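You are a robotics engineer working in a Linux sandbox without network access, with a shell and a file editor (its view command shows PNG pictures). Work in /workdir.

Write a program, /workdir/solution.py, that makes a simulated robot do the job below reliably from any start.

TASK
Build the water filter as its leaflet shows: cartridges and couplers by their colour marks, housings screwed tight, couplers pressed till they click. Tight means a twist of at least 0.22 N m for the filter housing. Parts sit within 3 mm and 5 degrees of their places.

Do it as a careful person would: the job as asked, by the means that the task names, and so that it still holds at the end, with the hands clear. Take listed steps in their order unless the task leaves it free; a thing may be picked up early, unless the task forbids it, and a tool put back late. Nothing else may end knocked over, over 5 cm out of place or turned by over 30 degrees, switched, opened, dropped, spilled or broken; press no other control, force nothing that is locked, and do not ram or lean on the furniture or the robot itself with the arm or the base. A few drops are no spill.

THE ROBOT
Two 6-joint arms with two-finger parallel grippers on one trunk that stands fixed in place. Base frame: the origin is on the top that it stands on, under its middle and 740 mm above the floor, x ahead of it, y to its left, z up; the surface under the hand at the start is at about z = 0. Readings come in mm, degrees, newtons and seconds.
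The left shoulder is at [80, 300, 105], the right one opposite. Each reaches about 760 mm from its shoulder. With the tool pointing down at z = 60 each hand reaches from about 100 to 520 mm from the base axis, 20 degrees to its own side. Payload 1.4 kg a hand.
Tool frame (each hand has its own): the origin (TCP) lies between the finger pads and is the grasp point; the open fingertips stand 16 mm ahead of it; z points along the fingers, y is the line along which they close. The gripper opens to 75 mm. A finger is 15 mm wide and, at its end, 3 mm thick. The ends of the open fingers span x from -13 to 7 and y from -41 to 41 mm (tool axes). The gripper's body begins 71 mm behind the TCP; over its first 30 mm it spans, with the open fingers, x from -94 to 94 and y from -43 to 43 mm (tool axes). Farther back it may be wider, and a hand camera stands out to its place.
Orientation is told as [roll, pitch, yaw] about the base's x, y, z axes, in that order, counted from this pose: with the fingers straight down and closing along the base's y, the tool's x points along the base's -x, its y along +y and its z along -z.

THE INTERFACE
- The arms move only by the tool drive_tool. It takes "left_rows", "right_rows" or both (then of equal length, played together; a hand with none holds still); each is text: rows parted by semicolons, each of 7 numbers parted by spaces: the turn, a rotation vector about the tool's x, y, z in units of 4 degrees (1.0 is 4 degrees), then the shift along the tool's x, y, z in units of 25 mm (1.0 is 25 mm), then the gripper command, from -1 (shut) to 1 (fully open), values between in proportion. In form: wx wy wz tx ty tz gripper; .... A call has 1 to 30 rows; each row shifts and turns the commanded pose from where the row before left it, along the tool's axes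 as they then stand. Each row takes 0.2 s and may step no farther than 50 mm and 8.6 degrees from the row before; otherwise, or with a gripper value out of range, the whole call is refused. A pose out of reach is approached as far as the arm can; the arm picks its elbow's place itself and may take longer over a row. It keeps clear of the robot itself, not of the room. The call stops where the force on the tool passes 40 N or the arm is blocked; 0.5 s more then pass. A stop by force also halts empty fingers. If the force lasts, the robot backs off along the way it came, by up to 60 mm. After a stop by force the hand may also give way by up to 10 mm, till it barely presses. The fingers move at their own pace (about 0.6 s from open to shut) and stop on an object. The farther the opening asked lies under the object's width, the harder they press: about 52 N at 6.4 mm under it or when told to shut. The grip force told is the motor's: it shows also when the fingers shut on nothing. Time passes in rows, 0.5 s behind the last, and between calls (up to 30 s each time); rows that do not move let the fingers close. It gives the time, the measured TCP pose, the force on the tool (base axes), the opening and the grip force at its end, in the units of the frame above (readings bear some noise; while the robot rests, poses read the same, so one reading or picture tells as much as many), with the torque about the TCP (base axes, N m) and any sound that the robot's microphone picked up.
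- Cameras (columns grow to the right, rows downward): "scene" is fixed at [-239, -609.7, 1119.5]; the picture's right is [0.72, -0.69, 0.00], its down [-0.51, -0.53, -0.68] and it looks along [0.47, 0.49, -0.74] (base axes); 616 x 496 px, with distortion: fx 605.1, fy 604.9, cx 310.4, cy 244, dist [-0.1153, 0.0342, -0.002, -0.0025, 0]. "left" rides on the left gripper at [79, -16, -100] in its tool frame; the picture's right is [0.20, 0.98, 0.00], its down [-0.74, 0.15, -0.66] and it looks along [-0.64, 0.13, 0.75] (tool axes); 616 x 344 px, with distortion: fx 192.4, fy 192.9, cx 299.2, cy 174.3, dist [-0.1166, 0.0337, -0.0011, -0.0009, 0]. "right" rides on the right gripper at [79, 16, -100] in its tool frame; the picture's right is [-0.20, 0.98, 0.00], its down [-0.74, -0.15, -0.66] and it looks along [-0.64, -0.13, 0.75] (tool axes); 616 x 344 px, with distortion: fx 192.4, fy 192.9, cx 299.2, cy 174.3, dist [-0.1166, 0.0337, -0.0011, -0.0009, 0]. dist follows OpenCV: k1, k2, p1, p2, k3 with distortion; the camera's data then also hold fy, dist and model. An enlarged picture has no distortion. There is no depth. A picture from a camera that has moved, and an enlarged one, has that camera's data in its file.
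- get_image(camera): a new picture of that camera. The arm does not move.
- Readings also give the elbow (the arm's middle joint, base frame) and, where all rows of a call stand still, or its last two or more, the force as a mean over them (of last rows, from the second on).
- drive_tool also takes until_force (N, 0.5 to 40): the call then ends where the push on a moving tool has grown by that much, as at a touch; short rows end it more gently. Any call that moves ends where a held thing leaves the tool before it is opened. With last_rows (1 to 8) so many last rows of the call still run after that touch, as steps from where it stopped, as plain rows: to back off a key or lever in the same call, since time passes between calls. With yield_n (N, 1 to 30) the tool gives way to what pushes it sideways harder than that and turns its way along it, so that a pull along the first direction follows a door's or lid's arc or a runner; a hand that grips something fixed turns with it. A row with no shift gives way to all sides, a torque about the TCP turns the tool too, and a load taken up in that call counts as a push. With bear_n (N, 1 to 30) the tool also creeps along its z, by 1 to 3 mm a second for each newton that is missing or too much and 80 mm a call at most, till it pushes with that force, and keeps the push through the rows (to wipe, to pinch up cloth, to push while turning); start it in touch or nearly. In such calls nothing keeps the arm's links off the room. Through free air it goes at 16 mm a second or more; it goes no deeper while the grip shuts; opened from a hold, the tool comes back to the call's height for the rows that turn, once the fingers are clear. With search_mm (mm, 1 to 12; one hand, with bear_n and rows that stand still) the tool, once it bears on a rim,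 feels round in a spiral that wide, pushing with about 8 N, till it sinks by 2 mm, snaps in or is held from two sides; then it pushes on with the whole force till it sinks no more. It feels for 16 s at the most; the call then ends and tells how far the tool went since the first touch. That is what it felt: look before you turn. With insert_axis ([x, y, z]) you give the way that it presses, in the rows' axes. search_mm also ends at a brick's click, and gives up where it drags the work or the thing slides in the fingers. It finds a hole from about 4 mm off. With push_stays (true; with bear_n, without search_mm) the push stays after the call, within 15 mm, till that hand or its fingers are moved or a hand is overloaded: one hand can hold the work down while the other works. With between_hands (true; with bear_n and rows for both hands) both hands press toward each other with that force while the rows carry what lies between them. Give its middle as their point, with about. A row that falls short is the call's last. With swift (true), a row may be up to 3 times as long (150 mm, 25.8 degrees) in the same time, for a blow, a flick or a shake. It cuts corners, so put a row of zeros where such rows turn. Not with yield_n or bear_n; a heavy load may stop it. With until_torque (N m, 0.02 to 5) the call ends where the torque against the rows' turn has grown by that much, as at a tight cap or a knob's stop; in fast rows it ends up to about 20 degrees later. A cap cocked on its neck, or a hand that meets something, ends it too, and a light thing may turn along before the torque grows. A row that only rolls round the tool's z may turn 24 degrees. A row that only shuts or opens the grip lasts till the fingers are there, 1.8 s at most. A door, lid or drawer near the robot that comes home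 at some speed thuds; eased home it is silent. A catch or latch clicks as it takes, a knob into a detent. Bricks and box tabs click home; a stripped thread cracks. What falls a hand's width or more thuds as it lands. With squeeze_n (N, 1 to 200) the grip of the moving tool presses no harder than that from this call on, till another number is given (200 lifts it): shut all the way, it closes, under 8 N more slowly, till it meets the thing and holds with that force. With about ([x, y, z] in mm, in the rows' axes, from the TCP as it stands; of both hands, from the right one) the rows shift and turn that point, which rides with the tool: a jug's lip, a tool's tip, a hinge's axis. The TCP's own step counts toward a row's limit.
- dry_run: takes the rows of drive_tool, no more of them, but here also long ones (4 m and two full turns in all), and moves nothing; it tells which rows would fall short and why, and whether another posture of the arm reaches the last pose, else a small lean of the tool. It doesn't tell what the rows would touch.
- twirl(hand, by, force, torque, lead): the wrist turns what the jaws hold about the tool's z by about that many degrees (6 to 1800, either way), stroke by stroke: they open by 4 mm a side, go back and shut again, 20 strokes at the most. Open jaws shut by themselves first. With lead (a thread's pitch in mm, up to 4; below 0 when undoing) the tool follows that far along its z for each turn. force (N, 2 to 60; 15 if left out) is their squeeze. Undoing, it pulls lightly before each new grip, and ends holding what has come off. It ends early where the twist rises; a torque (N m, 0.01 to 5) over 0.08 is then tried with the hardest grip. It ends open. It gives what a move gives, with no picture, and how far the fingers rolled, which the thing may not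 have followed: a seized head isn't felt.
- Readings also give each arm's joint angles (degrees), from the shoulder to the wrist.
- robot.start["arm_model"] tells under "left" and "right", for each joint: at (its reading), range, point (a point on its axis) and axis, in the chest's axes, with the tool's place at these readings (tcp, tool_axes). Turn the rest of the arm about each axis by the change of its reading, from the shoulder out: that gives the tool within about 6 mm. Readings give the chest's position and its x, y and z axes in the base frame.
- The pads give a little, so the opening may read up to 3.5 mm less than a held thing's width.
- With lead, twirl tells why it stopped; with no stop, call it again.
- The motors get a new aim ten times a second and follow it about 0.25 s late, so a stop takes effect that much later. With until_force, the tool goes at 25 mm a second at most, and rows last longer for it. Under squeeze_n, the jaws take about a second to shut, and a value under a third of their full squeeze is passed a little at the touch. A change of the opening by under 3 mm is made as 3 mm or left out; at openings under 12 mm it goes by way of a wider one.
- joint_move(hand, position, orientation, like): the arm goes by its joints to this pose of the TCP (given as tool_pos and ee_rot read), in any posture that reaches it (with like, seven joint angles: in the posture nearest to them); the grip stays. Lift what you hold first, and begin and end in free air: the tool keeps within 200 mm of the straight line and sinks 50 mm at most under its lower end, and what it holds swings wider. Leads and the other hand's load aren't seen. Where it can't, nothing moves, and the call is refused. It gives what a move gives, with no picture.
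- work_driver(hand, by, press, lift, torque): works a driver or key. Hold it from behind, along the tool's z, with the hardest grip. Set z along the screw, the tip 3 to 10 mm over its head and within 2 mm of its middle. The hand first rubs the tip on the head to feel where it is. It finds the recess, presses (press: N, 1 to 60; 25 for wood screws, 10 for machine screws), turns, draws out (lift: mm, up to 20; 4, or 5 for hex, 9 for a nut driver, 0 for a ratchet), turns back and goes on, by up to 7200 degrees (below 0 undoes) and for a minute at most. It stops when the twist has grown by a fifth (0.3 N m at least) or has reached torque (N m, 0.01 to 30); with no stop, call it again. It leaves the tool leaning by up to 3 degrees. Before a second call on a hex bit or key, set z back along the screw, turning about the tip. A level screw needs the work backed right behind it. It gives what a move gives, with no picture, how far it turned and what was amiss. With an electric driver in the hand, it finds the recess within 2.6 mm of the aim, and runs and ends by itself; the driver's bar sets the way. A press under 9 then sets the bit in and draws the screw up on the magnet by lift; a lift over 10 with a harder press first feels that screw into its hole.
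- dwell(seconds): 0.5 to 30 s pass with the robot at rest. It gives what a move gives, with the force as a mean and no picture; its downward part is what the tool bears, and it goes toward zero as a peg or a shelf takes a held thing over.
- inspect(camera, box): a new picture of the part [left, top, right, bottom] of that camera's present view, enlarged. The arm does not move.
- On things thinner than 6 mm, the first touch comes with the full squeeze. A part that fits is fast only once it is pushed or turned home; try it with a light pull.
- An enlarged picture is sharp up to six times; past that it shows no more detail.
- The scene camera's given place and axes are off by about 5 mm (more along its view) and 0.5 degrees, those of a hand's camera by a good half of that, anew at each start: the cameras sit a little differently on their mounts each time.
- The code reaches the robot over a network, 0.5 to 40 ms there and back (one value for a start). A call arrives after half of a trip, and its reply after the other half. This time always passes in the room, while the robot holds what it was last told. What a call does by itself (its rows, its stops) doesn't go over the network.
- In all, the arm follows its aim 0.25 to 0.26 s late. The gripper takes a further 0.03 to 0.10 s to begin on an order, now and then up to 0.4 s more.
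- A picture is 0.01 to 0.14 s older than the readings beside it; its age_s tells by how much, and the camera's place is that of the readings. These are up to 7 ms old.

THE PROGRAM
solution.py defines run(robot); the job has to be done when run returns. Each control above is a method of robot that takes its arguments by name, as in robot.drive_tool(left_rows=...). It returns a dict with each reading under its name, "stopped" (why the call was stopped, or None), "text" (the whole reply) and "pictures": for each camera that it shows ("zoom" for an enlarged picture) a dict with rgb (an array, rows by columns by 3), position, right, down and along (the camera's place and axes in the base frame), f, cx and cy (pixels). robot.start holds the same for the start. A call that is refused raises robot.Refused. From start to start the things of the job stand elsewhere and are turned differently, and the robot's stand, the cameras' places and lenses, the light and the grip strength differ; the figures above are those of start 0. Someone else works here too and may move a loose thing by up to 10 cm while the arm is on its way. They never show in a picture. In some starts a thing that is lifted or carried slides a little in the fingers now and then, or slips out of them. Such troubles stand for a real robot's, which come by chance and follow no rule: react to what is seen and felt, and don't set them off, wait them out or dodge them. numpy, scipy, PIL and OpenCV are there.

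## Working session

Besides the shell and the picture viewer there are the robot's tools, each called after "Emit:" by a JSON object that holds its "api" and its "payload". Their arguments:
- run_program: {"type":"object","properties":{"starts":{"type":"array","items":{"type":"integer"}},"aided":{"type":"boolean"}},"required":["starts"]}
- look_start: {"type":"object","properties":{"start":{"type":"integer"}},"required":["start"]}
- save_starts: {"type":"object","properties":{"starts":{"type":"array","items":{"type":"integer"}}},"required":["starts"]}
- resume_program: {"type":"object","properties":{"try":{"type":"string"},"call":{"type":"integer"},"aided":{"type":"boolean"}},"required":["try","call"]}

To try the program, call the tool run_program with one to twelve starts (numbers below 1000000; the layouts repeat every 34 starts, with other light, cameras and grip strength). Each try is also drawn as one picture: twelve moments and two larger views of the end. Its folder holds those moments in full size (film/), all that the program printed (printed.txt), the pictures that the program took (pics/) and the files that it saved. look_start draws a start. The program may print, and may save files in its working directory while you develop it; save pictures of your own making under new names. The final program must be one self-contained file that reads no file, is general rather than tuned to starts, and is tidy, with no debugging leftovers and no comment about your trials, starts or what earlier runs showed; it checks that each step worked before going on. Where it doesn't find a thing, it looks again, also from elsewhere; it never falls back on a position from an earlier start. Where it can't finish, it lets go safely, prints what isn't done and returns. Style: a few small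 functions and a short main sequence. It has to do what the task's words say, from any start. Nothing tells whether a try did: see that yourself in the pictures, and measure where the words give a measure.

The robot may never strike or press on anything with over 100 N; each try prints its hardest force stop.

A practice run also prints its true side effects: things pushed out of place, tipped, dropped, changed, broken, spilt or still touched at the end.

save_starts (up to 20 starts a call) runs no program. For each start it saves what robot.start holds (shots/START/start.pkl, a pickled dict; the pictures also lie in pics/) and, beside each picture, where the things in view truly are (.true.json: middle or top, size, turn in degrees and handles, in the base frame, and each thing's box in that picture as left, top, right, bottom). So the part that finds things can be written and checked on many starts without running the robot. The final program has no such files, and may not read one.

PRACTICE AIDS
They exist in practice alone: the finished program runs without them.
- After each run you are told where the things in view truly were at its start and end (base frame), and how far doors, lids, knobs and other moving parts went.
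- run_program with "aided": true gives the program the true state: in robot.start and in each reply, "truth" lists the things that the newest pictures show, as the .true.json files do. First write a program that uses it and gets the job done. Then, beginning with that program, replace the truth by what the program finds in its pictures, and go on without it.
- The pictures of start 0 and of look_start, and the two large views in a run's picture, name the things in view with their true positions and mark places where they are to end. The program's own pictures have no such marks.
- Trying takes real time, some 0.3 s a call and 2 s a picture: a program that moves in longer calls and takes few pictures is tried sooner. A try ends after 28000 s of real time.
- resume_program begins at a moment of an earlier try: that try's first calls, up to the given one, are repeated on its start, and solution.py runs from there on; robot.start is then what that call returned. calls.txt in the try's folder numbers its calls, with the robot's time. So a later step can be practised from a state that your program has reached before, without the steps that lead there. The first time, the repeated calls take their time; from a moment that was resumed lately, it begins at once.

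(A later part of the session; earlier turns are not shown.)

```bash
cd /workdir && cat src/1_*.py src/2_*.py
```

```text
"""Builds the water filter: seal rings, cartridges, housings, couplers.

Things are found by fitting the outlines of simple solids to the pictures. The
arms are calibrated against the filter base, and every grasp and insertion is
aimed from a close look of the hand's own camera. Units: mm, degrees, N.
"""
import collections
import contextlib
import itertools
import re

import cv2
import numpy as np
from numpy.linalg import inv, norm
from scipy.optimize import least_squares
from scipy.spatial import ConvexHull
from scipy.spatial.distance import cdist
from scipy.spatial.transform import Rotation


class Trouble(Exception):
    """A step did not work out."""


# ---------------------------------------------------------------- geometry

def pose(axes, origin=(0, 0, 0)):
    T = np.eye(4)
    T[:3, :3], T[:3, 3] = axes, origin
    return T


def shift(x=0, y=0, z=0):
    return pose(np.eye(3), (x, y, z))


def turn(x=0, y=0, z=0):
    return pose(Rotation.from_rotvec((x, y, z), degrees=True).as_matrix())


def twist(v):
    return shift(*v[:3]) @ turn(*v[3:])


def around(point, motion):
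    return shift(*point) @ motion @ shift(*np.negative(point))


def apply(T, points):
    return np.asarray(points, float) @ T[:3, :3].T + T[:3, 3]


def unit(v):
    return v / np.maximum(norm(v, axis=-1, keepdims=True), 1e-9)


def gap(A, B):
    """Shift and rotation vector from pose A to pose B."""
    rotation = Rotation.from_matrix(B[:3, :3] @ A[:3, :3].T)
    return np.r_[B[:3, 3] - A[:3, 3], rotation.as_rotvec(degrees=True)]


def line(A, B, steps):
    """Poses from just after A to B."""
    return [around(A[:3, 3], twist(gap(A, B) * t)) @ A for t in np.arange(1, steps + 1) / steps]


def lean(A, B):
    """Angle between the z axes of two poses."""
    return np.degrees(np.arccos(np.clip(A[:3, 2] @ B[:3, 2], -1, 1)))


def aligned(T, like):
    """The pose T, turned about its z axis to be as near as can be to another."""
    return T @ turn(z=heading(inv(T) @ like))


def heading(T):
    return np.degrees(np.arctan2(T[1, 0], T[0, 0]))


def circle(count):
    angle = np.arange(count) * 2 * np.pi / count
    return np.c_[np.cos(angle), np.sin(angle), 0 * angle]


def spaced(a, b, spacing):
    count = int(np.clip(norm(b - a) / spacing, 1, 150))
    return a + np.outer((np.arange(count) + 0.5) / count, b - a)


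class Tube:
    """A cylinder along z, solid or hollow."""

    def __init__(self, z0, z1, outer, colour=None, inner=0, x=0, y=0):
        self.z0, self.z1, self.outer, self.inner, self.colour = z0, z1, outer, inner, colour
        self.at = np.array([x, y, 0.0])
        self.points = np.vstack([self.at + outer * circle(12) + (0, 0, z) for z in (z0, z1)])

    def silhouette(self, eye, spacing):
        """Rows of point, tangent and outward direction."""
        eye, rows = eye - self.at, []
        for radius, side in [(self.outer, 1), (self.inner, -1)][:1 + (self.inner > 0)]:
            out = circle(int(np.clip(2 * np.pi * radius / spacing, 10, 150)))
            for z, up in ((self.z0, -1), (self.z1, 1)):
                u = out[(side * (out @ eye - radius) > 0) != ((eye[2] - z) * up > 0)]
                rows.append(np.c_[self.at + radius * u + (0, 0, z), -u[:, 1], u[:, 0], u[:, 2], side * u + (0, 0, up)])
        for side in (-1, 1) if norm(eye[:2]) > self.outer else ():
            angle = np.arctan2(eye[1], eye[0]) + side * np.arccos(self.outer / norm(eye[:2]))
            u = np.array([np.cos(angle), np.sin(angle), 0])
            foot = self.at + self.outer * u
            points = spaced(foot + (0, 0, self.z0), foot + (0, 0, self.z1), spacing)
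            rows.append(np.c_[points, np.tile([0, 0, 1, *u], (len(points), 1))])
        return np.vstack(rows)

    def hides(self, points, eye, slack=0.3):
        p, d = points - self.at, eye - points + 1e-9
        ends = (self.z0 + slack - p[:, 2]) / d[:, 2], (self.z1 - slack - p[:, 2]) / d[:, 2]
        first, last = np.maximum(np.minimum(*ends), 0), np.minimum(np.maximum(*ends), 1)
        nearest = np.clip(-(p * d)[:, :2].sum(1) / (d * d)[:, :2].sum(1), first, last)
        a, b, c = (np.hypot(p[:, 0] + t * d[:, 0], p[:, 1] + t * d[:, 1]) for t in (nearest, first, last))
        return (first < last) & (a < self.outer - slack) & (np.maximum(b, c) > self.inner + slack)

    def distance(self, points):
        x, y, z = (points - self.at).T
        side, end = np.hypot(x, y) - self.outer, np.maximum(self.z0 - z, z - self.z1)
        return np.where((side > 0) & (end > 0), np.hypot(side, end), np.maximum(side, end))


class Hull:
    """A convex solid."""

    def __init__(self, points, colour=None):
        hull = ConvexHull(points)
        self.points, self.colour, self.facets = hull.points, colour, hull.equations
        self.planes = np.unique(hull.equations.round(5), axis=0)
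        self.edges = np.array([(i, j, *np.delete(hull.simplices[i], k))
                               for (i, k), j in np.ndenumerate(hull.neighbors) if i < j])

    def silhouette(self, eye, spacing):
        front, rows = self.facets @ np.r_[eye, 1] > 0, [np.zeros((0, 9))]
        for i, j, a, b in self.edges[front[self.edges[:, 0]] != front[self.edges[:, 1]]]:
            a, b = self.points[[a, b]]
            points = spaced(a, b, spacing)
            out = self.facets[i, :3] + self.facets[j, :3]
            rows.append(np.c_[points, np.tile([*unit(b - a), *out], (len(points), 1))])
        return np.vstack(rows)

    def hides(self, points, eye, slack=0.3):
        rate = (eye - points) @ self.planes[:, :3].T + 1e-9
        t = -(points @ self.planes[:, :3].T + self.planes[:, 3] + slack) / rate
        return np.where(rate < 0, t, 0).max(1).clip(0) < np.where(rate > 0, t, 1).min(1).clip(None, 1)

    def distance(self, points):
        return (points @ self.planes[:, :3].T + self.planes[:, 3]).max(1)


class Balls:
    """A cluster of balls, given as rows of x, y, z and radius."""

    def __init__(self, balls):
        self.centres, self.radii, self.colour = balls[:, :3], balls[:, 3], None
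        self.points = np.vstack([self.centres + side * balls[:, 3:] for side in (-1, 1)])

    def hides(self, points, eye):
        ways, offsets = unit(points - eye), self.centres - eye
        along = np.minimum(ways @ offsets.T, norm(points - eye, axis=1)[:, None])
        return ((offsets ** 2).sum(1) - 2 * along * (ways @ offsets.T) + along ** 2 < self.radii ** 2).any(1)

    def distance(self, points):
        return (cdist(points, self.centres) - self.radii).min(1)


def box(xs, ys, zs, colour=None, bevel=0):
    corners = np.array(list(itertools.product(xs, ys, zs)), float)
    inward = np.sign(corners.mean(0) - corners) * bevel
    return Hull(np.vstack([corners + inward * keep for keep in 1 - np.eye(3)]) if bevel else corners, colour)


class Thing:
    """A rigid group of solids, with its pose once it is known."""

    spread = (30, 30, 1.5, 0.5, 0.5, 6)      # how far a fit may shift and turn it

    def __init__(self, name, solids, T=None):
        self.name, self.solids, self.T = name, solids, T
        self.points = np.vstack([s.points for s in solids])
        self.middle = (self.points.min(0) + self.points.max(0)) / 2
        self.size = norm(self.points - self.middle, axis=1).max()

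    def at(self, T):
        """A copy in another pose."""
        other = object.__new__(type(self))
        other.__dict__.update(self.__dict__, T=T)
        return other

    @property
    def centre(self):
        return apply(self.T, self.middle)

    @property
    def cloud(self):
        return apply(self.T, self.points)

    @property
    def bounds(self):
        return self.cloud.min(0) - 1, self.cloud.max(0) + 1

    def distance(self, points):
        local = apply(inv(self.T), points)
        return np.min([s.distance(local) for s in self.solids], axis=0)

    def hides(self, points, eye, colour=None):
        """Which lines from the points to the eye cross a solid (of that colour)?"""
        hidden = np.zeros(len(points), bool)
        near = norm(np.cross(unit(points - eye), self.centre - eye), axis=1) < self.size * 1.05
        if near.any():
            back = inv(self.T)
            local, eye = apply(back, points[near]), apply(back, eye)
            for solid in self.solids:
                if colour in (None, solid.colour):
                    hidden[near] |= solid.hides(local, eye)
        return hidden


# -------------------------------------------------------------- the things

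BOARD_TOP = 9
BASE_TOP = 40.5
NECKS = (0, -85, 85)                        # along the base
NIPPLES = {'blue': -148, 'red': 148}
RESTS = (-85, 0, 85)                        # of the rings, along the board
CARTRIDGES = ('white', 'black', 'orange')


class Part(Thing):
    """A loose round part; z runs from its lower end up its axis."""

    def __init__(self, kind, colour, solids):
        super().__init__(f'{colour} {kind}', solids)
        self.kind, self.colour = kind, colour
        self.radius, self.length = self.points[:, 0].max(), self.points[:, 2].max()
        self.balls = np.array([(*s.outer * 0.8 * way[:2], z, s.outer * 0.25 + 1) for s in solids for way in circle(8)
                               for z in np.linspace(s.z0, s.z1, int((s.z1 - s.z0) / 25) + 2)[:-1]]
                              + [(0, 0, self.length - 3, 8)])
        self.seat = None        # its pose on the base, once it sits there

    @property
    def upright(self):
        return self.T[2, 2] > 0.9

    @property
    def spread(self):
        return (30, 30, 3, 0.5, 0.5, 1) if self.upright else (30, 30, 3, 4, 4, 15)


def make_parts():
    rings = [Part('ring', 'black', [Tube(0.2, 2.8, 28.5, 'black', 25)]) for _ in NECKS]
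    cartridges = [Part('cartridge', c, [Tube(0, 5.5, 19, c), Tube(5.5, 89.5, 18.5, c), Tube(89.5, 95, 19, c)])
                  for c in CARTRIDGES]
    housings = [Part('housing', 'white', [Tube(0, 14, 28.4, 'white', 25), Tube(14, 98, 28, 'glass', 27.9),
                                          Tube(98, 104.4, 28.6, 'white'), Tube(104.4, 109.5, 23, 'white'),
                                          Tube(109.5, 128, 18.3, 'white')]) for _ in NECKS]
    couplers = [Part('coupler', c, [Tube(0, 22, 12.3, c), Tube(22, 32, 11, 'grey'), Tube(35, 53, 5.1, 'brass')])
                for c in NIPPLES]
    return rings + cartridges + housings + couplers


def make_base():
    """x runs from the blue nipple to the red one; z = 0 is the top face."""
    solids = [box((-168, 168), (-48, 48), (-30, 0), 'steel', 1.7)]
    for x in NECKS:
        solids += [Tube(0, 11.7, 24.3, 'white', 21, x), Tube(0, 18.5, 5.45, 'white', 0, x),
                   box((x - 22, x + 22), (-44, -34), (0, 0.2), 'mark')]
    for colour, x in NIPPLES.items():
        solids += [Tube(0, 3.7, 13, colour, 0, x), Tube(3.7, 22.7, 5.75, 'brass', 0, x)]
    return Thing('base', solids)


def make_board():
    """x runs along the board, y away from the robot."""
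    corners = [(x * (410 - inset), y * (168 - inset), z) for x in (-1, 1) for y in (-1, 1)
               for z, inset in ((0, 3), (BOARD_TOP, 0))]       # the foot is lost in shadow
    return Thing('board', [Hull(corners, 'wood')])


def make_fittings():
    """The mat, the ring rests and the pegs, in the board's axes."""
    solids = [box((-176, 176), (-32, 82), (BOARD_TOP, 11))]
    solids += [box((x - 32, x + 32), (-117, -93), (BOARD_TOP, 23)) for x in RESTS]
    solids += [Tube(BOARD_TOP, 24, 5.5, None, 0, x, y) for x, y in ((-255, 10), (-255, -90), (-310, 110))]
    return Thing('fittings', solids)


def make_leaflet():
    """It stands like a tent; its front edge lies along x."""
    return Thing('leaflet', [Hull([(x, y, z) for x in (-210, 210) for y, z in ((0, 0), (134, 265), (193, 0))], 'white')])


def make_stand():
    """The robot's trunk and the feet of its arms."""
    return Thing('stand', [Tube(0, 130, 62), Tube(130, 700, 60, None, 0, -35, 0)]
                 + [Tube(0, 140, 60, None, 0, 60, y) for y in (-300, 300)], np.eye(4))
```

```bash
cd /workdir && cat src/3_*.py
```

```text
# ------------------------------------------------------------------ vision

WOOD = np.array([170.0, 140.0, 96.0])
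HUES = {'white': ((.345, .335, .32), .06), 'grey': ((.34, .33, .33), .05), 'wood': ((.42, .345, .235), .065),
        'orange': ((.59, .35, .06), .14), 'brass': ((.55, .385, .065), .14), 'red': ((.72, .15, .13), .22),
        'blue': ((.10, .28, .62), .16), 'steel': ((.25, .335, .415), .08)}
SHADES = {'black': (65, 1.2, 25), 'dark': (115, 2.5, 45)}


def soft_step(x):
    return 0.5 + 0.5 * np.tanh(x)


def likeness(colour, rgb):
    """How much pixels look like a colour, from 0 to 1."""
    if colour == 'mark':
        return 1 - likeness('steel', rgb)
    bright = rgb.mean(-1)
    if colour in SHADES:
        level, purity, softness = SHADES[colour]
        return soft_step((level - bright - purity * np.ptp(rgb, axis=-1)) / softness)
    hue, tolerance = HUES[colour]
    off = norm(rgb / (3 * bright[..., None] + 1) - np.float32(hue), axis=-1)
    level = np.clip((bright - 45) / 170, 0, 1) if colour == 'white' else soft_step((bright - 35) / 12)
    return soft_step((tolerance - off) / (0.4 * tolerance)) * level


def colour_gain(rgb):
    """Factors that bring the board in a picture to its usual colour."""
    pixels = rgb.reshape(-1, 3).astype(np.float32)
    r, g, b = np.log(pixels + 6).T
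    wooden = (r - b > 0.35) & (r - b < 0.9) & (r - g > 0.05) & (g - b > 0.2) & (pixels[:, 0] > 70)
    return WOOD / np.median(pixels[wooden], axis=0) if wooden.mean() > 0.02 else np.ones(3)


def camera_pose(picture):
    axes = np.c_[picture['right'], picture['down'], picture['along']]
    return pose(Rotation.from_matrix(axes).as_matrix(), picture['position'])


class View:
    """A picture without distortion, its camera's pose, and what stands in front."""

    def __init__(self, rgb, f, centre, T, screens=()):
        self.rgb, self.f, self.middle, self.T, self.screens = rgb, f, np.array(centre), T, list(screens)
        self.eye, self.maps = T[:3, 3], {}

    def project(self, points):
        local = (points - self.eye) @ self.T[:3, :3]
        return local[..., :2] / np.maximum(local[..., 2:], 1) * self.f + self.middle

    def ray(self, pixel):
        return self.T[:3, :3] @ np.r_[(pixel - self.middle) / self.f, 1]

    def shows(self, pixels, border=3):
        return ((pixels > border) & (pixels < np.array(self.rgb.shape[1::-1]) - 1 - border)).all(-1)

    def scale(self, point):
        """mm per pixel at a point."""
        return max((point - self.eye) @ self.T[:3, 2], 30) / self.f

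    def within(self, T):
        """The same view, told in the axes of a pose."""
        return View(self.rgb, self.f, self.middle, inv(T) @ self.T, [s.at(inv(T) @ s.T) for s in self.screens])

    def shrunk(self, factor):
        if factor > 0.9:
            return self
        rgb = cv2.resize(self.rgb, None, fx=factor, fy=factor, interpolation=cv2.INTER_AREA)
        return View(rgb, self.f * factor, (self.middle + 0.5) * factor - 0.5, self.T, self.screens)

    def edge_maps(self, colour):
        """For 16 outward directions, how well each pixel suits an outline of that colour."""
        if colour not in self.maps:
            like = cv2.GaussianBlur(likeness(colour, self.rgb), (0, 0), 0.7)
            dy, dx = np.gradient(like)
            size = np.hypot(dx, dy) + 1e-6
            maps = [np.maximum(-(dx * c + dy * s) / size, 0) ** 6 * size / (size + 0.05) for c, s, _ in circle(16)]
            self.maps[colour] = np.array([cv2.GaussianBlur(cv2.dilate(m.astype('f4'), np.ones((3, 3))), (0, 0), 0.8)
                                          for m in maps])
        return self.maps[colour]


def outline(view, thing, others=(), step=4):
    """The visible outline (points, pixels, outward normals, colours), and how many points are hidden."""
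    eye = apply(inv(thing.T), view.eye)
    solids = [s for s in thing.solids if s.colour not in (None, 'glass')]
    rows = [s.silhouette(eye, step * norm(eye - s.points.mean(0)) / view.f) for s in solids]
    colours = np.repeat([s.colour for s in solids], [len(r) for r in rows])
    rows, axes = np.vstack(rows), thing.T[:3, :3].T
    points, along, out = apply(thing.T, rows[:, :3]), rows[:, 3:6] @ axes, rows[:, 6:] @ axes
    out = unit(np.cross(along, points - view.eye)) * np.sign((np.cross(along, points - view.eye) * out).sum(1))[:, None]
    pixels = view.project(points)
    normals = unit(view.project(points + 0.01 * along) - pixels)[:, ::-1] * (1, -1)
    normals *= np.sign(((view.project(points + 0.01 * out) - pixels) * normals).sum(1))[:, None]
    own = ~thing.hides(points, view.eye)
    keep = own & view.shows(pixels) & ((points - view.eye) @ view.T[:3, 2] > 20)
    behind = view.eye + 4 * (points + out * max(0.8, 1.5 * view.scale(thing.centre)) - view.eye)
    for other in (thing, *others):
        if other is not thing:
            keep[keep] = ~other.hides(points[keep], view.eye)
        for colour in {s.colour for s in other.solids} & set(colours):
            same = keep & (colours == colour)
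            keep[same] = ~other.hides(behind[same], view.eye, colour)
        own = own & (keep | ~view.shows(pixels)) if other is thing else own
    return points[keep], pixels[keep], normals[keep], colours[keep], own.sum() - keep.sum()


def match_edges(view, pixels, normals, colours, reach):
    """For each outline pixel: how far off the likeliest edge lies, and its strength."""
    steps = np.arange(-reach - 3, reach + 4)
    probe = pixels[:, None] + normals[:, None] * steps[:, None]
    across = normals[:, None, ::-1] * (1, -1)
    rgb = sum(cv2.remap(view.rgb, np.float32(probe + k * across), None, cv2.INTER_LINEAR,
                        borderMode=cv2.BORDER_REPLICATE) for k in (-1, 0, 1)) / 3
    slope, like = norm(np.gradient(rgb, axis=1), axis=2), np.zeros(rgb.shape[:2])
    for colour in set(colours):
        like[colours == colour] = likeness(colour, rgb[colours == colour])
    before, here, after = slope[:, 2:-4], slope[:, 3:-3], slope[:, 4:-2]
    inside, outside = like[:, 1:-5], like[:, 5:-1]
    strength = here / (here + 4) * np.clip(3 * (inside - outside) / (inside + 0.2), 0, 1)
    strength *= here >= np.maximum(before, after)
    best = np.arange(len(pixels)), (strength * np.exp(-0.5 * (steps[3:-3] / reach) ** 2)).argmax(1)
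    bend = before[best] - 2 * here[best] + after[best] - 1e-6
    return steps[3:-3][best[1]] + np.clip(0.5 * (before - after)[best] / bend, -0.5, 0.5), strength[best]


def fit(view, thing, spread, others=(), reaches=(10, 7, 5, 3, 2, 2)):
    """Refines a thing's pose within a spread (x, y, z, three turns); gives it and a score from 0 to 1."""
    x, centre, start, prior = np.zeros(6), thing.centre, thing.T, 1 / np.square(np.array(spread, float))
    for reach in reaches:
        points, pixels, normals, colours, hidden = outline(view, thing, [*others, *view.screens])
        if len(points) < 12:
            return thing, 0
        offsets, strength = match_edges(view, pixels, normals, colours, reach)
        local = apply(inv(thing.T), points)
        for _ in range(3):
            points = apply(thing.T, local)
            now = view.project(points)
            errors = ((now - pixels) * normals).sum(1) - offsets
            depth = (points - view.eye) @ view.T[:3, 2]
            slope = np.c_[normals * view.f, -((now - view.middle) * normals).sum(1)] / depth[:, None] @ view.T[:3, :3].T
            J = np.c_[slope, np.radians(np.cross(points - thing.centre, slope))]
            weights = strength / (1 + (2 * errors / reach) ** 2) ** 2
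            x -= np.linalg.solve(J.T * weights @ J + np.diag(prior), J.T @ (weights * errors) + prior * x)
            thing = thing.at(around(centre, twist(x)) @ start)
    return thing, (strength * np.exp(-0.5 * (errors / 1.2) ** 2)).sum() / (len(errors) + 0.4 * hidden + 15)


def slide(view, thing, reach, others=()):
    """Slides a thing level, by up to reach, to where its outline suits best; gives the score and the thing."""
    _, pixels, normals, colours, hidden = outline(view, thing, others, max(2, thing.size / view.scale(thing.centre) / 14))
    if len(pixels) < 10:
        return 0, thing
    span = int(reach / view.scale(thing.centre)) + 1
    steps = np.arange(-span, span + 1)
    height, width = view.rgb.shape[:2]
    columns = np.clip(np.rint(pixels[:, :1]).astype(int) + steps, 0, width - 1)
    rows = np.clip(np.rint(pixels[:, 1:]).astype(int) + steps, 0, height - 1)
    ways = np.rint(np.arctan2(normals[:, 1], normals[:, 0]) * 8 / np.pi).astype(int) % 16
    votes = sum(view.edge_maps(c)[w].take(r, 0).take(k, 1) for c, w, r, k in zip(colours, ways, rows, columns))
    row, column = np.unravel_index(votes.argmax(), votes.shape)
    ray = view.ray(view.project(thing.centre) + steps[[column, row]])
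    place = view.eye + ray * (thing.centre[2] - view.eye[2]) / min(ray[2], -0.05)
    return votes.max() / (len(pixels) + 0.4 * hidden + 8), thing.at(shift(*place - thing.centre) @ thing.T)


def best_slides(view, guesses, reach, others=(), pixel=2.0):
    coarse = view.shrunk(np.median([view.scale(g.centre) for g in guesses]) / pixel)
    return sorted((slide(coarse, g, reach, others) for g in guesses), key=lambda found: -found[0])


def search(view, guesses, reach, others=(), tries=4, spread=None):
    """The best fit that starts from any of the guesses; gives the thing and its score."""
    pixel = np.clip(guesses[0].size / 35, 0.9, 2.5)
    starts = best_slides(view, guesses, reach, [*others, *view.screens] if len(guesses) < 10 else (), pixel)[:tries]
    fits = []
    for _, thing in starts:
        coarse, free = view.shrunk(1.5 * view.scale(thing.centre) / pixel), spread or thing.spread
        thing, _ = fit(coarse, thing, free, others, (7, 5, 4, 3))
        fits.append(fit(view, thing, free, others, (6, 4, 3, 2, 2)))
    return max(fits, key=lambda found: found[1])


def standing(part, x, y, floor):
    return part.at(shift(x, y, floor))


def lying(part, x, y, floor, angle):
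    return part.at(shift(x, y, floor + part.radius) @ turn(z=angle) @ turn(y=90) @ shift(z=-part.length / 2))
```

```bash
cd /workdir && cat src/4_*.py
```

```text
# ---------------------------------------------------------- arms and cameras

LOW = np.array([-148, -88, 2, -88, 2, -118])
HIGH = np.array([173, 118, 175, 88, 178, 118])
FRICTION = np.array([0.45, 1.25, 1.1, 1.1, 1.0, 0.9])     # how far a moving joint trails its aim
SCATTER = np.array([0.12, 0.2, 0.2, 0.17, 0.13, 0.15])    # and how unsure that is
STIFFNESS = np.radians([80, 80, 80, 10, 10, 10])          # N m per degree
SUBSETS = np.array(list(itertools.product((0, 1), repeat=6))[1:])
ALOFT = np.array([-10, -5, 40, 30, 90, 0.0])              # in these an arm swings clear of everything
DOWN = np.diag([-1.0, 1, -1, 1])
OPEN = 75
UPPER_ARM = 6                                             # how many balls fill it
FINGER = np.array([(4, 1, 14, 2), (-3, 1, 14, 2), (4, 2, 6, 3), (-10, 2, 6, 3), (3, 3, -4, 4), (-8, 3, -4, 4),
                   (-19, 2, -5, 4), (1, 4, -16, 7), (-12, 4, -16, 7), (-26, 3, -16, 6), (-2, 7, -32, 10),
                   (-20, 6, -32, 9), (-37, 4, -32, 7), (-5, 12, -52, 15), (-30, 10, -52, 14), (-55, 7, -52, 12),
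                   (-80, 6, -62, 12)], float)                # balls: x, y, z, radius


def hinge(axis, angle):
    """Poses turned about a coordinate axis."""
    T, i, j = np.tile(np.eye(4), np.shape(angle) + (1, 1)), (axis + 1) % 3, (axis + 2) % 3
    T[..., i, i] = T[..., j, j] = np.cos(np.radians(angle))
    T[..., j, i] = np.sin(np.radians(angle))
    T[..., i, j] = -T[..., j, i]
    return T


def links(side, q):
    """Poses of the six links and the tool."""
    q = np.moveaxis(q, -1, 0)
    return list(itertools.accumulate([
        shift(60, 300 * side, 105) @ hinge(2, -side * q[0]), shift(20) @ hinge(1, q[1]), shift(z=264) @ hinge(1, q[2]),
        shift(-60, 0, 245) @ hinge(1, q[3]), shift(z=74) @ hinge(0, side * (90 - q[4])), hinge(2, -side * q[5]),
        shift(44, 0, 166)], np.matmul))


def joints(side, T):
    """Joint angles for tool poses; NaN where there are none."""
    x, y, z, _ = np.moveaxis(T @ (-44, 0, -166, 1) - (60, 300 * side, 105, 0), -1, 0)
    swing = np.arctan2(y, x)
    R = hinge(2, -np.degrees(swing)) @ T
    pitch = np.arctan2(R[..., 0, 2], R[..., 2, 2])
    out, up, forearm = np.hypot(x, y) - 20 - 74 * np.sin(pitch), z - 74 * np.cos(pitch), np.hypot(60, 245)
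    cosine = (out ** 2 + up ** 2 - 264 ** 2 - forearm ** 2) / (2 * 264 * forearm)
    bend = np.arccos(np.where(abs(cosine) < 1, cosine, np.nan))
    shoulder = np.arctan2(out, up) - np.arctan2(forearm * np.sin(bend), 264 + forearm * np.cos(bend))
    elbow = bend + np.arctan2(60, 245)
    return np.degrees(np.stack([-side * swing, shoulder, elbow, (pitch - shoulder - elbow + np.pi) % (2 * np.pi) - np.pi,
                                np.pi / 2 + side * np.arcsin(R[..., 1, 2].clip(-1, 1)),
                                -side * np.arctan2(R[..., 1, 0], R[..., 1, 1])], -1))


def leeway(q):
    """Degrees left to the nearest joint limit or a stretched elbow; negative out of reach."""
    return np.nan_to_num(np.minimum(np.minimum(q - LOW, HIGH - q).min(-1), (q[..., 2] - 24) / 2), nan=-1)


def moved(T, balls):
    """Balls (x, y, z, radius) carried by one pose or by many."""
    centres = balls[:, :3] @ np.swapaxes(T[..., :3, :3], -1, -2) + T[..., None, :3, 3]
    return np.concatenate([centres, np.broadcast_to(balls[:, 3:], centres[..., :1].shape)], -1)


def finger_balls(opening):
    return np.vstack([(FINGER + (0, opening / 2, 0, 0)) * (1, side, 1, 1) for side in (-1, 1)])


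def make_fingers(opening):
    sections = ((16, -5.7, 2.3), (-10, -25.5, 6.4), (-45, -49, 20.6), (-58, -94, 27))       # z, x, thickness
    return Thing('fingers', [
        Hull([(x, side * (opening / 2 + y), z) for z, back, thick in sections[i:i + 2]
              for x, y in ((7, 0.2), (back, 0.2), (7, thick), (-5.7, thick))], 'dark' if i < 2 else None)
        for side in (-1, 1) for i in range(3)] + [box((-94, 7), (-45, 45), (-90, -62))], np.eye(4))


class Camera:
    """Takes enlarged pictures; fix turns the camera's reported place into its true one."""

    def __init__(self, robot, name):
        self.robot, self.name, self.lens = robot, name, robot.start['pictures'][name]
        self.size = np.array(self.lens['rgb'].shape[1::-1])
        self.T, self.fix, self.gain = camera_pose(self.lens), np.eye(4), colour_gain(self.lens['rgb'])

    def pixels(self, points, T=None):
        local = moved(inv(self.fix @ self.T if T is None else T), np.c_[points, np.zeros(len(points))])
        flat = local[..., :2] / np.maximum(local[..., 2:3], 1)
        square = np.minimum((flat ** 2).sum(-1, keepdims=True), 4)
        k1, k2 = self.lens['dist'][:2]
        return flat * (1 + k1 * square + k2 * square ** 2) * self.lens['f'] + (self.lens['cx'], self.lens['cy'])

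    def covers(self, points, T=None):
        pixels = self.pixels(points, T)
        return ((pixels > 4) & (pixels < self.size - 4)).all(-1)

    def look(self, points, margin, screens=()):
        """A view of the points and of a margin around them."""
        pixels = self.pixels((points[:, None] + margin * np.vstack([np.eye(3), -np.eye(3)])).reshape(-1, 3))
        low, high = np.clip([pixels.min(0), pixels.max(0)], 0, self.size)
        half = np.maximum(high - low, self.size / 6) / 2
        middle = np.clip((low + high) / 2, half, self.size - half)
        box = np.rint([*middle - half, *middle + half]).astype(int).tolist()
        picture = self.robot.inspect(camera=self.name, box=box)['pictures']['zoom']
        return View(np.float32(picture['rgb'] * self.gain), picture['f'], (picture['cx'], picture['cy']),
                    self.fix @ camera_pose(picture), screens)


class Arm:
    """One arm. Joint angles are as read; poses are true ones, as far as it is calibrated."""

    def __init__(self, robot, name, side):
        self.robot, self.name, self.side, self.camera = robot, name, side, Camera(robot, name)
        self.errors = np.zeros((4, 6))              # of the mount, the joints, their backlash, the flange
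        self.lens = np.eye(4)                       # error of the camera's place on the hand
        self.lag = np.array([-FRICTION, FRICTION])  # when moving down, and up
        self.clicks = 0                             # how many it has heard
        self.aim, self.width = joints(side, self.read(robot.start)), OPEN
        self.q, self.play = self.aim, np.zeros(6)
        self.held, self.hold = None, None           # a part, and its pose in the tool's axes
        self.parked = False
        self.mount = inv(self.read(robot.start)) @ self.camera.T
        self.palm = np.array([(x, y, -84, 17) for x in (-80, -55, -30, -5) for y in (-30, 0, 30)]
                             + [(-44, 0, z, 36) for z in (-112, -138)] + [(-44, 0, -166, 44)]
                             + [(x, -side * x / 5.3, -122, 15) for x in (5, 30, 55)] + [(85, -16 * side, -112, 23)], float)
        self.note(robot.start)

    def read(self, reply):
        axes = Rotation.from_euler('xyz', reply[f'{self.name}_ee_rot'], degrees=True).as_matrix()
        return pose(axes, reply[f'{self.name}_tool_pos']) @ DOWN

    def note(self, reply):
        reading = self.read(reply)
        rounded, exact = np.delete(reply[f'{self.name}_joint angles'], 2), joints(self.side, reading)
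        before, self.q = self.q, exact if norm(exact - rounded) < 1 else rounded
        self.reply, self.opening = reply, reply[f'{self.name}_opening']
        for sign in ((self.q - before) / 0.2, 2 * (self.aim - self.q) / FRICTION):
            self.play = np.where(abs(sign) > 1, np.sign(sign), self.play)       # the side that the backlash is on
        self.T = self.pose(self.q, self.play)
        self.camera.T, self.camera.fix = reading @ self.mount, self.T @ self.lens @ inv(reading)

    def pose(self, q, play=0, errors=None):
        mount, offsets, backlash, flange = self.errors if errors is None else errors
        foot = around((60, 300 * self.side, 105), twist(mount))
        return foot @ links(self.side, q + offsets + backlash * play)[-1] @ twist(flange)

    def solve(self, T, play=0):
        mount, offsets, backlash, flange = self.errors
        foot = around((60, 300 * self.side, 105), twist(mount))
        return joints(self.side, inv(foot) @ T @ inv(twist(flange))) - offsets - backlash * play

    def adjust(self, samples, seen):
        """Fits the errors to views (joints, play, pose from the hand) of a known pose; gives the misfit."""
        usual = np.array([(12, 12, 6, 1.5, 1.5, 2), [3] * 6, [0.3] * 6, (5, 5, 5, 2, 2, 2)])

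        def misfit(x):
            gaps = [gap(self.pose(q, play, x.reshape(4, 6) * usual) @ self.lens @ T, seen) for q, play, T in samples]
            return np.r_[np.ravel(gaps * np.array([1, 1, 1, 4, 4, 4])), x]

        result = least_squares(misfit, (self.errors / usual).ravel(), loss='soft_l1', f_scale=2)
        self.errors = result.x.reshape(4, 6) * usual
        self.note(self.reply)
        return np.median(norm(result.fun[:-24].reshape(-1, 6)[:, :3], axis=1))

    def finger_offset(self):
        """Where the hand's camera sees the fingers, from where they should be."""
        fingers = make_fingers(self.opening)
        view = self.camera.look(apply(self.T, fingers.points[fingers.points[:, 2] > -20]), 14).within(self.T)
        view.screens = []
        return fit(view, fingers, (3, 3, 3, 0.1, 0.1, 0.1), (), (28, 20, 14, 10, 7, 5, 3, 3))[0].T[:3, 3]

    def balls(self, q, opening, loaded=False):
        """Balls that fill the arm and its hand, and with loaded what that holds."""
        _, upper, fore, wrist, *_ = links(self.side, q + self.errors[1])
        load = [moved(self.hold, self.held.balls)] if loaded and self.held else []
        return np.concatenate([
            moved(self.pose(q), np.vstack([finger_balls(opening), self.palm, *load])),
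            moved(wrist, np.array([(0, 0, 0, 46), (0, 0, 37, 42)])),
            moved(fore, np.array([(-15, 0, 0, 55)] + [(-60, 0, z, 40) for z in range(20, 221, 40)])),
            moved(upper, np.array([(0, 0, z, 48) for z in range(0, 241, 48)]))], -2)

    @property
    def body(self):
        return Thing(f'{self.name} arm', [Balls(self.balls(self.q, self.opening))], np.eye(4))

    def look(self, points, margin):
        self.note(self.robot.dwell(seconds=0.5))
        return self.camera.look(points, margin, [make_fingers(self.opening).at(self.T)])

    def rows(self, aims):
        """The rows that lead through these joint aims, and the aim after each."""
        path = [self.aim]
        for aim in aims:
            step = gap(*links(self.side, np.array([path[-1], aim]))[-1])
            path += list(np.linspace(path[-1], aim, int(max(norm(step[:3]) / 44, norm(step[3:]) / 7.6)) + 2)[1:])
        poses = links(self.side, np.array(path))[-1]
        steps = [gap(np.eye(4), step) for step in inv(poses[:-1]) @ poses[1:]]
        grip = 2 * self.width / OPEN - 1
        return [' '.join(f'{v:.4f}' for v in (*s[3:] / 4, *s[:3] / 25, grip)) for s in steps], path[1:]

    def send(self, aims, give=5, **options):
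        """Plays the aims; gives why it was stopped, if it was. A joint may give way by so many degrees."""
        rows, path = self.rows(aims)
        for i in range(0, len(rows), 30):
            reply = self.robot.drive_tool(**{f'{self.name}_rows': ';'.join(rows[i:i + 30])}, **options)
            self.aim = path[i:i + 30][-1]
            self.note(reply)
            self.clicks += bool(re.search('heard:.*(snap|click)', reply['text']))
            if reply['stopped']:
                self.aim = self.q
                return reply['stopped']
            if abs(self.aim - self.q).max() > give:
                self.jump(self.q)
                return 'it fell short'

    def jump(self, q):
        """Goes by the joints; this also makes the robot's aim known again."""
        T = links(self.side, q)[-1] @ DOWN
        angles = Rotation.from_matrix(T[:3, :3]).as_euler('xyz', degrees=True)
        self.aim = q
        self.note(self.robot.joint_move(hand=self.name, position=T[:3, 3].tolist(), orientation=angles.tolist(),
                                        like=np.insert(q, 2, 0).tolist()))

    def resync(self):
        """The robot's aim drifts a little over many rows; this sets it anew."""
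        with contextlib.suppress(self.robot.Refused):
            self.jump(self.aim)

    def rise(self):
        """Lifts the hand from where it starts to above the things."""
        goal = around(self.T[:3, 3], turn(y=-22)) @ self.T
        self.send(self.solve(np.array(line(self.T, shift(z=120) @ goal, 8))))
        self.resync()

    def follow(self, path, **options):
        """Runs along joint angles, each joint led by as much as friction holds it back."""
        reached, lead, aims = self.q, self.aim - self.q, []
        for q in path:
            moving = abs(q - reached) > 0.05
            lead = np.where(moving, np.where(q > reached, self.lag[1], self.lag[0]), lead)
            reached = np.where(moving, q, reached)
            aims.append(reached + lead)
        return self.send(aims, **options)

    def sweep(self, path):
        """A quick move through free air."""
        poses = self.pose(path)
        steps = np.array([gap(a, b) for a, b in zip(poses, poses[1:])])
        clock = np.r_[0, np.cumsum(np.maximum(norm(steps[:, :3], axis=1) / 32, norm(steps[:, 3:], axis=1) / 6))]
        times = clock[-1] * np.sin(np.linspace(0, np.pi / 2, int(clock[-1] * 1.3) + 4)[1:]) ** 1.5
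        self.check(self.follow(np.array([np.interp(times, clock, angles) for angles in path.T]).T))

    def swing(self, q):
        """Turns about the shoulder with the arm drawn in."""
        corners = np.array([self.q, (self.q[0], *ALOFT[1:]), (q[0], *ALOFT[1:]), q])
        self.sweep(np.linspace(corners[:-1], corners[1:], 10, axis=1).reshape(-1, 6))

    def glide(self, T, step=12, **options):
        """A straight move that slows down at its end; gives why it was stopped."""
        way = gap(self.T, T)
        count = int(max(norm(way[:3]), 4 * norm(way[3:])) / step * 1.4) + 3
        poses = [around(self.T[:3, 3], twist(way * t)) @ self.T for t in np.sin(np.linspace(0, np.pi / 2, count + 1)[1:])]
        path = self.solve(np.array(poses), np.sign(self.solve(T) - self.q))
        if leeway(path).min() < 0:
            raise Trouble(f'out of reach of the {self.name} arm')
        return self.follow(path, **options)

    def settle(self, T, within=0.8, point=(0, 0, 0), tries=8):
        """Brings the tool to a pose, and above all a point that rides with it; gives how far off it was.

        Joints stick and slip, so each try moves only those that do more good than harm."""
        def miss(A):
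            return gap(A @ shift(*point), T @ shift(*point)) * (1, 1, 0.35, 0.45, 0.45, 0.3)

        if (before := norm(miss(self.T))) > 6:
            self.check(self.glide(T))
            self.relax()
        for _ in range(tries):
            if norm(error := miss(self.T)) < within:
                break
            J = np.array([error - miss(A) for A in self.pose(self.q + np.eye(6), self.play)]).T
            steps = np.linalg.pinv(J * SUBSETS[:, None]) @ error
            costs = ((steps @ J.T - error) ** 2).sum(1) + SUBSETS @ ((J * SCATTER) ** 2).sum(0)
            self.nudge(steps[costs.argmin()] * SUBSETS[costs.argmin()])
        return before

    def nudge(self, step):
        """Turns joints by a little, with a run-up, and learns how far they trail their aims."""
        moving, up, joint, goal = step != 0, (step > 0).astype(int), np.arange(6), self.q + step
        rest = goal + self.lag.mean(0)
        run_up = np.where(moving & (abs(step) < 0.5), goal - 0.5 * np.sign(step) + self.lag[1 - up, joint], rest - step)
        aim = np.where(moving, goal + self.lag[up, joint], rest)
        self.check(self.send([run_up, *np.linspace(run_up, aim, 4), aim, rest]))
        self.lag[up, joint] += moving * (goal - self.q - 0.5 * np.clip(goal - self.q, -0.6, 0.6))
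        self.lag = np.clip(self.lag, np.outer((-3, -0.3), FRICTION), np.outer((0.3, 3), FRICTION))

    def relax(self):
        """Stays where it is, without pushing."""
        self.send(np.linspace(self.aim, self.q + self.lag.mean(0), 3)[1:], give=20)

    def yielding(self, q):
        """How far each joint gives way to an upward push of 1 N on the tool."""
        return np.degrees((self.pose(q + 0.01 * np.eye(6)) - self.pose(q))[:, 2, 3] / 10) / STIFFNESS

    def felt(self, reading):
        return np.array(self.reply[f'{self.name}_{reading}'])

    def tipped(self, q, height):
        """Joint angles that raise the tool by the shoulder alone, which keeps it from wandering aside."""
        step = np.eye(6)[1]
        return q + step * height / (self.pose(q + step) - self.pose(q))[2, 3]

    def above(self, T, height):
        return self.pose(self.tipped(self.solve(T), height))

    def dip(self, depth, **options):
        return self.follow(np.linspace(self.q, self.tipped(self.q, -depth), int(abs(depth) / 2) + 3)[1:], **options)

    def withdraw(self, T):
        """Goes straight toward a pose, as well as the joints allow."""
        path = np.clip(self.solve(np.array(line(self.T, T, 8))), LOW + 1, HIGH - 1)
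        self.check(self.follow(path[leeway(path) > 0]))

    def check(self, stopped):
        if stopped:
            raise Trouble(f'the {self.name} arm was stopped: {stopped}')

    def grip(self, width, squeeze=200):
        self.width = width
        self.send([self.aim] * 3, squeeze_n=squeeze)
```

```bash
cd /workdir && cat src/5_*.py
```

```text
# --------------------------------------------------------------- the bench

SURE, LIKELY, FAINT = 0.46, 0.3, 0.2            # scores of a fit: for a new find, for what is expected, the least
PARKS = np.array([(swing, tip, 40, 25 - tip, 90, 0) for swing, tip in
                  ((-45, -5), (-45, 15), (-90, -5), (-140, -5), (-140, 15), (-140, 30))], float)
GROUND = np.mgrid[30:700:10, -640:760:10, 20:21].reshape(3, -1).T.astype(float)


class Bench:
    """What is known of the things on the table, and how the arms get about among them."""

    def __init__(self, robot):
        self.robot, self.scene, self.random = robot, Camera(robot, 'scene'), np.random.default_rng(0)
        self.arms = [Arm(robot, 'left', 1), Arm(robot, 'right', -1)]
        self.base, self.board, self.fittings = make_base(), make_board(), make_fittings()
        self.leaflet, self.stand, self.parts = make_leaflet(), make_stand(), make_parts()
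        self.marks = np.zeros((3, 3))           # how much the mark at each neck looks like each cartridge

    def things(self, *but):
        """All that has a known place on the table."""
        held = [arm.held for arm in self.arms]
        return [t for t in (self.base, self.board, self.fittings, self.leaflet, self.stand, *self.parts)
                if t.T is not None and t not in but and t not in held]

    def seated(self):
        return [part for part in self.parts if part.seat is not None]

    def loose(self):
        return [part for part in self.parts if part.seat is None]

    def missing(self):
        return [part for part in self.parts if part.T is None]

    def assembly(self):
        """The base with what sits on it, as one thing."""
        tubes = [Tube(s.z0 + z, s.z1 + z, s.outer, None if part.kind == 'ring' else s.colour, s.inner, x, y)
                 for part in self.seated() for x, y, z in [part.seat[:3, 3]] for s in part.solids]
        return Thing('base', self.base.solids + tubes, self.base.T)

    def move_base(self, T):
        self.base.T = T
        for part in self.seated():
            part.T = T @ part.seat

    def floor(self, point):
        """The height of what a part would lie on."""
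        for thing, top in ((self.base, BASE_TOP), (self.board, BOARD_TOP)):
            if thing.distance(np.array([[*point[:2], top - 4]]))[0] < 0:
                return top
        return 0

    def clearance(self, arm, balls, *but, limit=40):
        """The least gap, up to a limit, between each set of balls and its surroundings."""
        centres, radii = balls[..., :3].reshape(-1, 3), balls[..., 3].ravel()
        gaps = np.minimum(centres[:, 2] - radii, limit)
        near = np.tile(np.arange(balls.shape[-2]) < balls.shape[-2] - UPPER_ARM, len(radii) // balls.shape[-2])
        for thing in [*self.things(*but), *(other.body for other in self.arms if arm not in (other, None))]:
            low, high = thing.bounds
            outside = np.maximum(low - centres, centres - high).max(1)
            close = np.flatnonzero((outside - radii < gaps) & (near | (thing is not self.stand)))
            gaps[close] = np.minimum(gaps[close], thing.distance(centres[close]) - radii[close])
        return gaps.reshape(balls.shape[:-1]).min(-1)

    def travel(self, arm, goal):
        """Takes an arm to joint angles on a way that keeps clear of everything."""
        if leeway(goal) < 0:
            raise Trouble(f'out of reach of the {arm.name} arm')
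        if arm.parked:
            arm.swing(ALOFT)
            arm.parked = False
        ends = self.clearance(arm, arm.balls(np.array([arm.q, goal]), arm.width, True))
        t = np.linspace(0, 1, 28)
        wanted = np.minimum(28, np.minimum(ends[0] + 150 * t, ends[1] + 150 * (1 - t)))
        curve = np.array([(1 - t) ** 3, 3 * t * (1 - t) ** 2, 3 * t * t * (1 - t), t ** 3]).T
        knots, best = np.linspace(arm.q, goal, 4)[None], (np.inf, None)
        for scatter in (0, 12, 20, 20, 10, 30, 10, 5):
            if scatter:
                knots = np.repeat(best[1][None], 40, 0)
                knots[:, 1:3] += scatter * (self.random.normal(size=(40, 2, 6)) - (0, 0.3, 0.2, 0, 0, 0))
            paths = curve @ knots
            lack = np.maximum(wanted - self.clearance(arm, arm.balls(paths, arm.width, True)), 0).max(1)
            lack += 1000 * (leeway(paths).min(1) < min(3, leeway(arm.q), leeway(goal)) - 0.01)
            costs = lack + 0.02 * norm(np.diff(paths, axis=1), axis=2).sum(1)
            if costs.min() < best[0]:
                best = costs.min(), knots[costs.argmin()], lack[costs.argmin()]
            if best[2] < 3:
                break
        if best[2] > 16:
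            raise Trouble(f'no free way for the {arm.name} arm')
        arm.lag = (arm.lag + (-FRICTION, FRICTION)) / 2
        arm.sweep(curve @ best[1])
        arm.resync()

    def park(self, arm, elsewhere=False):
        """Swings an arm aside, to where it hides the least from the scene camera."""
        watch = np.mgrid[150:600:30, -450:560:30, 30:31].reshape(3, -1).T
        if elsewhere or not arm.parked:
            goal = min((q for q in PARKS if abs(q[0] - arm.q[0]) > 20 or not arm.parked),
                       key=lambda q: Balls(arm.balls(q, OPEN)).hides(watch, self.scene.T[:3, 3]).sum())
            if not arm.parked:
                self.travel(arm, ALOFT)
            arm.swing(goal)
            arm.parked = True

    def make_way(self, arm):
        self.park(self.arms[arm is self.arms[0]])

    def vantages(self, arm, points):
        """Joint angles with the hand high up and its camera on the points."""
        q = self.random.uniform((-50, -25, 45, -20, 45, -100), (85, 45, 130, 84, 135, 100), (9000, 6))
        eyes = arm.pose(q) @ arm.mount
        good = arm.camera.covers(points, eyes).all(-1) & (leeway(q) > 8)
        good &= norm(eyes[:, :3, 3] - points.mean(0), axis=1) < 430
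        good &= moved(inv(eyes), np.r_[points.mean(0), 0][None])[:, 0, 1] < -40       # clear of the fingers
        q = q[good][:600]
        q = q[(arm.balls(q, OPEN)[:, :-UPPER_ARM] @ (0, 0, 1, -1)).min(1, initial=999) > 175]
        return q[self.clearance(arm, arm.balls(q, OPEN), limit=50) >= 50] if len(q) else q

    def look(self, points, margin, arm=None):
        """A view from a hand's camera, or from the scene camera."""
        if arm:
            return arm.look(points, margin)
        return self.scene.look(points, margin, [other.body for other in self.arms])

    def outlooks(self, patches):
        """Looks at patches of the table from one place after another; yields views and whose they are."""
        for elsewhere in (False, True):
            for arm in self.arms:
                self.park(arm, elsewhere)
            yield [self.look(patch, 110) for patch in patches], None
        for arm in self.arms:
            for patch in patches:
                if patch[:, 1].mean() * arm.side > -120 and len(q := self.vantages(arm, patch)):
                    arm.width = OPEN
                    self.travel(arm, q[norm(q - arm.q, axis=1).argmin()])
                    yield [self.look(patch, 110, arm)], arm
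            self.park(arm)

    def find_board(self):
        """Finds the board, and levels the scene camera by it."""
        guess = self.board.at(shift(355, 40) @ turn(z=-90))
        for (view,), arm in self.outlooks([guess.cloud]):
            board, score = search(view, [guess.at(guess.T @ turn(z=a)) for a in (-3, 0, 3)], 170,
                                  spread=(30, 30, 8, 0.005, 0.005, 3))
            if score > FAINT and not arm:
                break
        else:
            raise Trouble('the board is not in sight')
        self.scene.gain = self.scene.gain * colour_gain(view.rgb)
        self.board.T = self.fittings.T = shift(*board.T[:2, 3]) @ turn(z=heading(board.T))
        self.scene.fix = self.board.T @ inv(board.T) @ self.scene.fix
        guess = self.leaflet.at(self.board.T @ shift(10, 185))
        self.leaflet.T = search(self.look(guess.cloud, 50), [guess], 60, spread=(30, 30, 0.5, 0.1, 0.1, 2))[0].T

    def find_base(self):
        middle, whole, others = self.board.T @ shift(0, 35, BASE_TOP), self.assembly(), self.things(self.base, *self.seated())
        guesses = [whole.at(middle @ turn(z=a + end)) for a in range(-32, 33, 4) for end in (0, 180)]
        for (view,), arm in self.outlooks([guesses[16].cloud]):
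            base, _ = search(view, guesses, 150, others)
            base, score = search(self.look(base.cloud, 15, arm), [base], 15, others)
            if score > LIKELY:
                return self.move_base(shift(*base.T[:2, 3], BASE_TOP) @ turn(z=heading(base.T)))
        raise Trouble('the filter base is not in sight')

    def read_marks(self, view, T):
        """Adds what a view shows of the colour marks on the base."""
        points = apply(T, [(x, -39, 0.2) for x in NECKS])
        pixels = view.project(points)
        rgb = cv2.remap(cv2.blur(view.rgb, (3, 3)), np.float32(pixels)[None], None, cv2.INTER_LINEAR)[0]
        seen = view.shows(pixels) & ~np.any([t.hides(points, view.eye) for t in (self.base.at(T), *view.screens)], axis=0)
        self.marks += seen[:, None] * np.array([likeness(colour, rgb) for colour in CARTRIDGES]).T

    def guesses(self, part, point):
        """The ways in which a part can rest around a point."""
        x, y, floor = point[0], point[1], self.floor(point)
        if part.kind == 'ring':
            return [standing(part, x, y, z) for z in (floor, floor + 12)]
        turns = range(0, 180 if part.kind == 'cartridge' else 360, 15)
        return [standing(part, x, y, floor)] + [lying(part, x, y, floor, angle) for angle in turns]

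    def hints(self, view, part):
        """Places where a view has the part's colour without a known reason."""
        blur = 6 * view.f * max(-view.T[2, 2], 0.3) / view.eye[2]
        like, pixels = cv2.GaussianBlur(likeness(part.colour, view.rgb), (0, 0), blur), view.project(GROUND)
        values = cv2.remap(like, np.float32(pixels)[None], None, cv2.INTER_LINEAR)[0] * view.shows(pixels)
        for thing in [*self.things(part, self.board), *view.screens]:
            some = np.flatnonzero(values > 0.08)
            values[some] *= ~thing.hides(GROUND[some] + (GROUND[some] - view.eye) / 50, view.eye)
        for _ in range(6):
            if values.max() > 0.08:
                yield (point := GROUND[values.argmax()])
                values[norm(GROUND - point, axis=1) < 55] = 0

    def overlaps(self, thing, part):
        """Would a part there be inside the leaflet, or be another one that is known already?"""
        return self.leaflet.distance(thing.centre[None])[0] < 0 or any(
            other.distance(thing.centre[None])[0] < 0.5 * part.radius and other.kind != 'ring'
            or norm(other.centre - thing.centre) < 20 for other in self.parts
            if other is not part and other.T is not None and other.colour == part.colour and other.kind == part.kind)

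    def close_look(self, part, guess, arm=None, reach=15):
        """The best fit of a part near a guess, and its score."""
        view, others = self.look(guess.cloud, reach + 5, arm), self.things(part)
        found, score = search(view, [guess], reach, others)
        if score < SURE + 0.1 and part.kind != 'ring' and part.seat is None:
            found, score = max((found, score), search(view, self.guesses(part, found.centre), reach + 15, others),
                               key=lambda fitted: fitted[1])
        return found.at(aligned(found.T, guess.T)), 0 if self.overlaps(found, part) else score

    def confirm(self, part, arm=None, least=LIKELY):
        """Looks closely at where a part should be; notes its pose, or that it is gone."""
        found, score = self.close_look(part, part, arm, 10 if arm else 15)
        part.T = found.T if score > least else None
        return score > least

    def seek(self, views, parts, arm):
        """Looks for parts of one kind and colour all over some views."""
        part = parts[0]
        fits = [search(view, self.guesses(part, point), part.length / 2 + 30, self.things(), 3)
                for view in views for point in self.hints(view, part)]
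        close = []
        for found, score in sorted(fits, key=lambda fitted: -fitted[1]):
            fresh = all(norm(found.centre - other.centre) > 15 for other, _ in close) and not self.overlaps(found, part)
            if fresh and score > SURE / 2 and len(close) < len(parts) + 2:
                close.append(self.close_look(part, found, arm))
        for found, score in sorted(close, key=lambda fitted: -fitted[1]):
            if parts and score > SURE and not self.overlaps(found, parts[0]):
                parts.pop(0).T = found.T

    def survey(self, wanted):
        """Looks for the parts whose places are not known, till the wanted ones are found."""
        y = self.board.centre[1]
        patches = [box((x - 110, x + 110), (y + side - 110, y + side + 110), (0, 40)).points
                   for x, side in ((450, -330), (450, 330), (220, -330), (220, 330), (250, 0))]
        for views, arm in self.outlooks(patches):
            for name in sorted({part.name for part in self.missing()}):
                self.seek(views, [part for part in self.missing() if part.name == name], arm)
            if all(part.T is not None for part in wanted):
                break

    def refresh(self):
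        """Checks by the scene camera that the loose parts have stayed in their places."""
        bodies = [arm.body for arm in self.arms]
        for part in self.loose():
            if part.T is not None and self.scene.covers(part.cloud).all():
                hidden = np.any([thing.hides(part.cloud, self.scene.T[:3, 3]) for thing in (*bodies, *self.things(part))], axis=0)
                if hidden.mean() < 0.2:
                    self.confirm(part)

    def calibrate(self, arm):
        """Learns an arm's errors from its views of the base, and where its fingers are."""
        self.make_way(arm)
        arm.errors, arm.lens = np.zeros((4, 6)), np.eye(4)
        q = self.vantages(arm, self.base.cloud[::9])
        chosen, samples, fingers = [q[norm(q[:, 4:] - (90, 0), axis=1).argmin()]], [], []
        for _ in range(13):
            self.travel(arm, chosen[-1])
            view = arm.look(self.base.cloud, 15 if len(samples) > 2 else 50)
            guesses = [self.base.at(self.base.T @ turn(z=a)) for a in ((0,) if len(samples) > 2 else (-5, 0, 5))]
            base, score = search(view, guesses, 25 if len(samples) > 2 else 80,
                                 self.things(self.base, self.board, self.fittings), spread=(30, 30, 20, 4, 4, 6))
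            if score > LIKELY:
                samples.append((arm.q, arm.play, inv(arm.T @ arm.lens) @ base.T))
                arm.adjust(samples, self.base.T)
                self.read_marks(view, base.T)
            if len(fingers) < 3:
                fingers.append(arm.finger_offset())
            if len(samples) == 9:
                break
            chosen.append(q[cdist(q, chosen).min(1).argmax()])
        arm.lens = shift(*-np.median(fingers, axis=0))
        if len(samples) < 6 or arm.adjust(samples, self.base.T) > 3:
            raise Trouble(f'the {arm.name} arm could not be calibrated')
```

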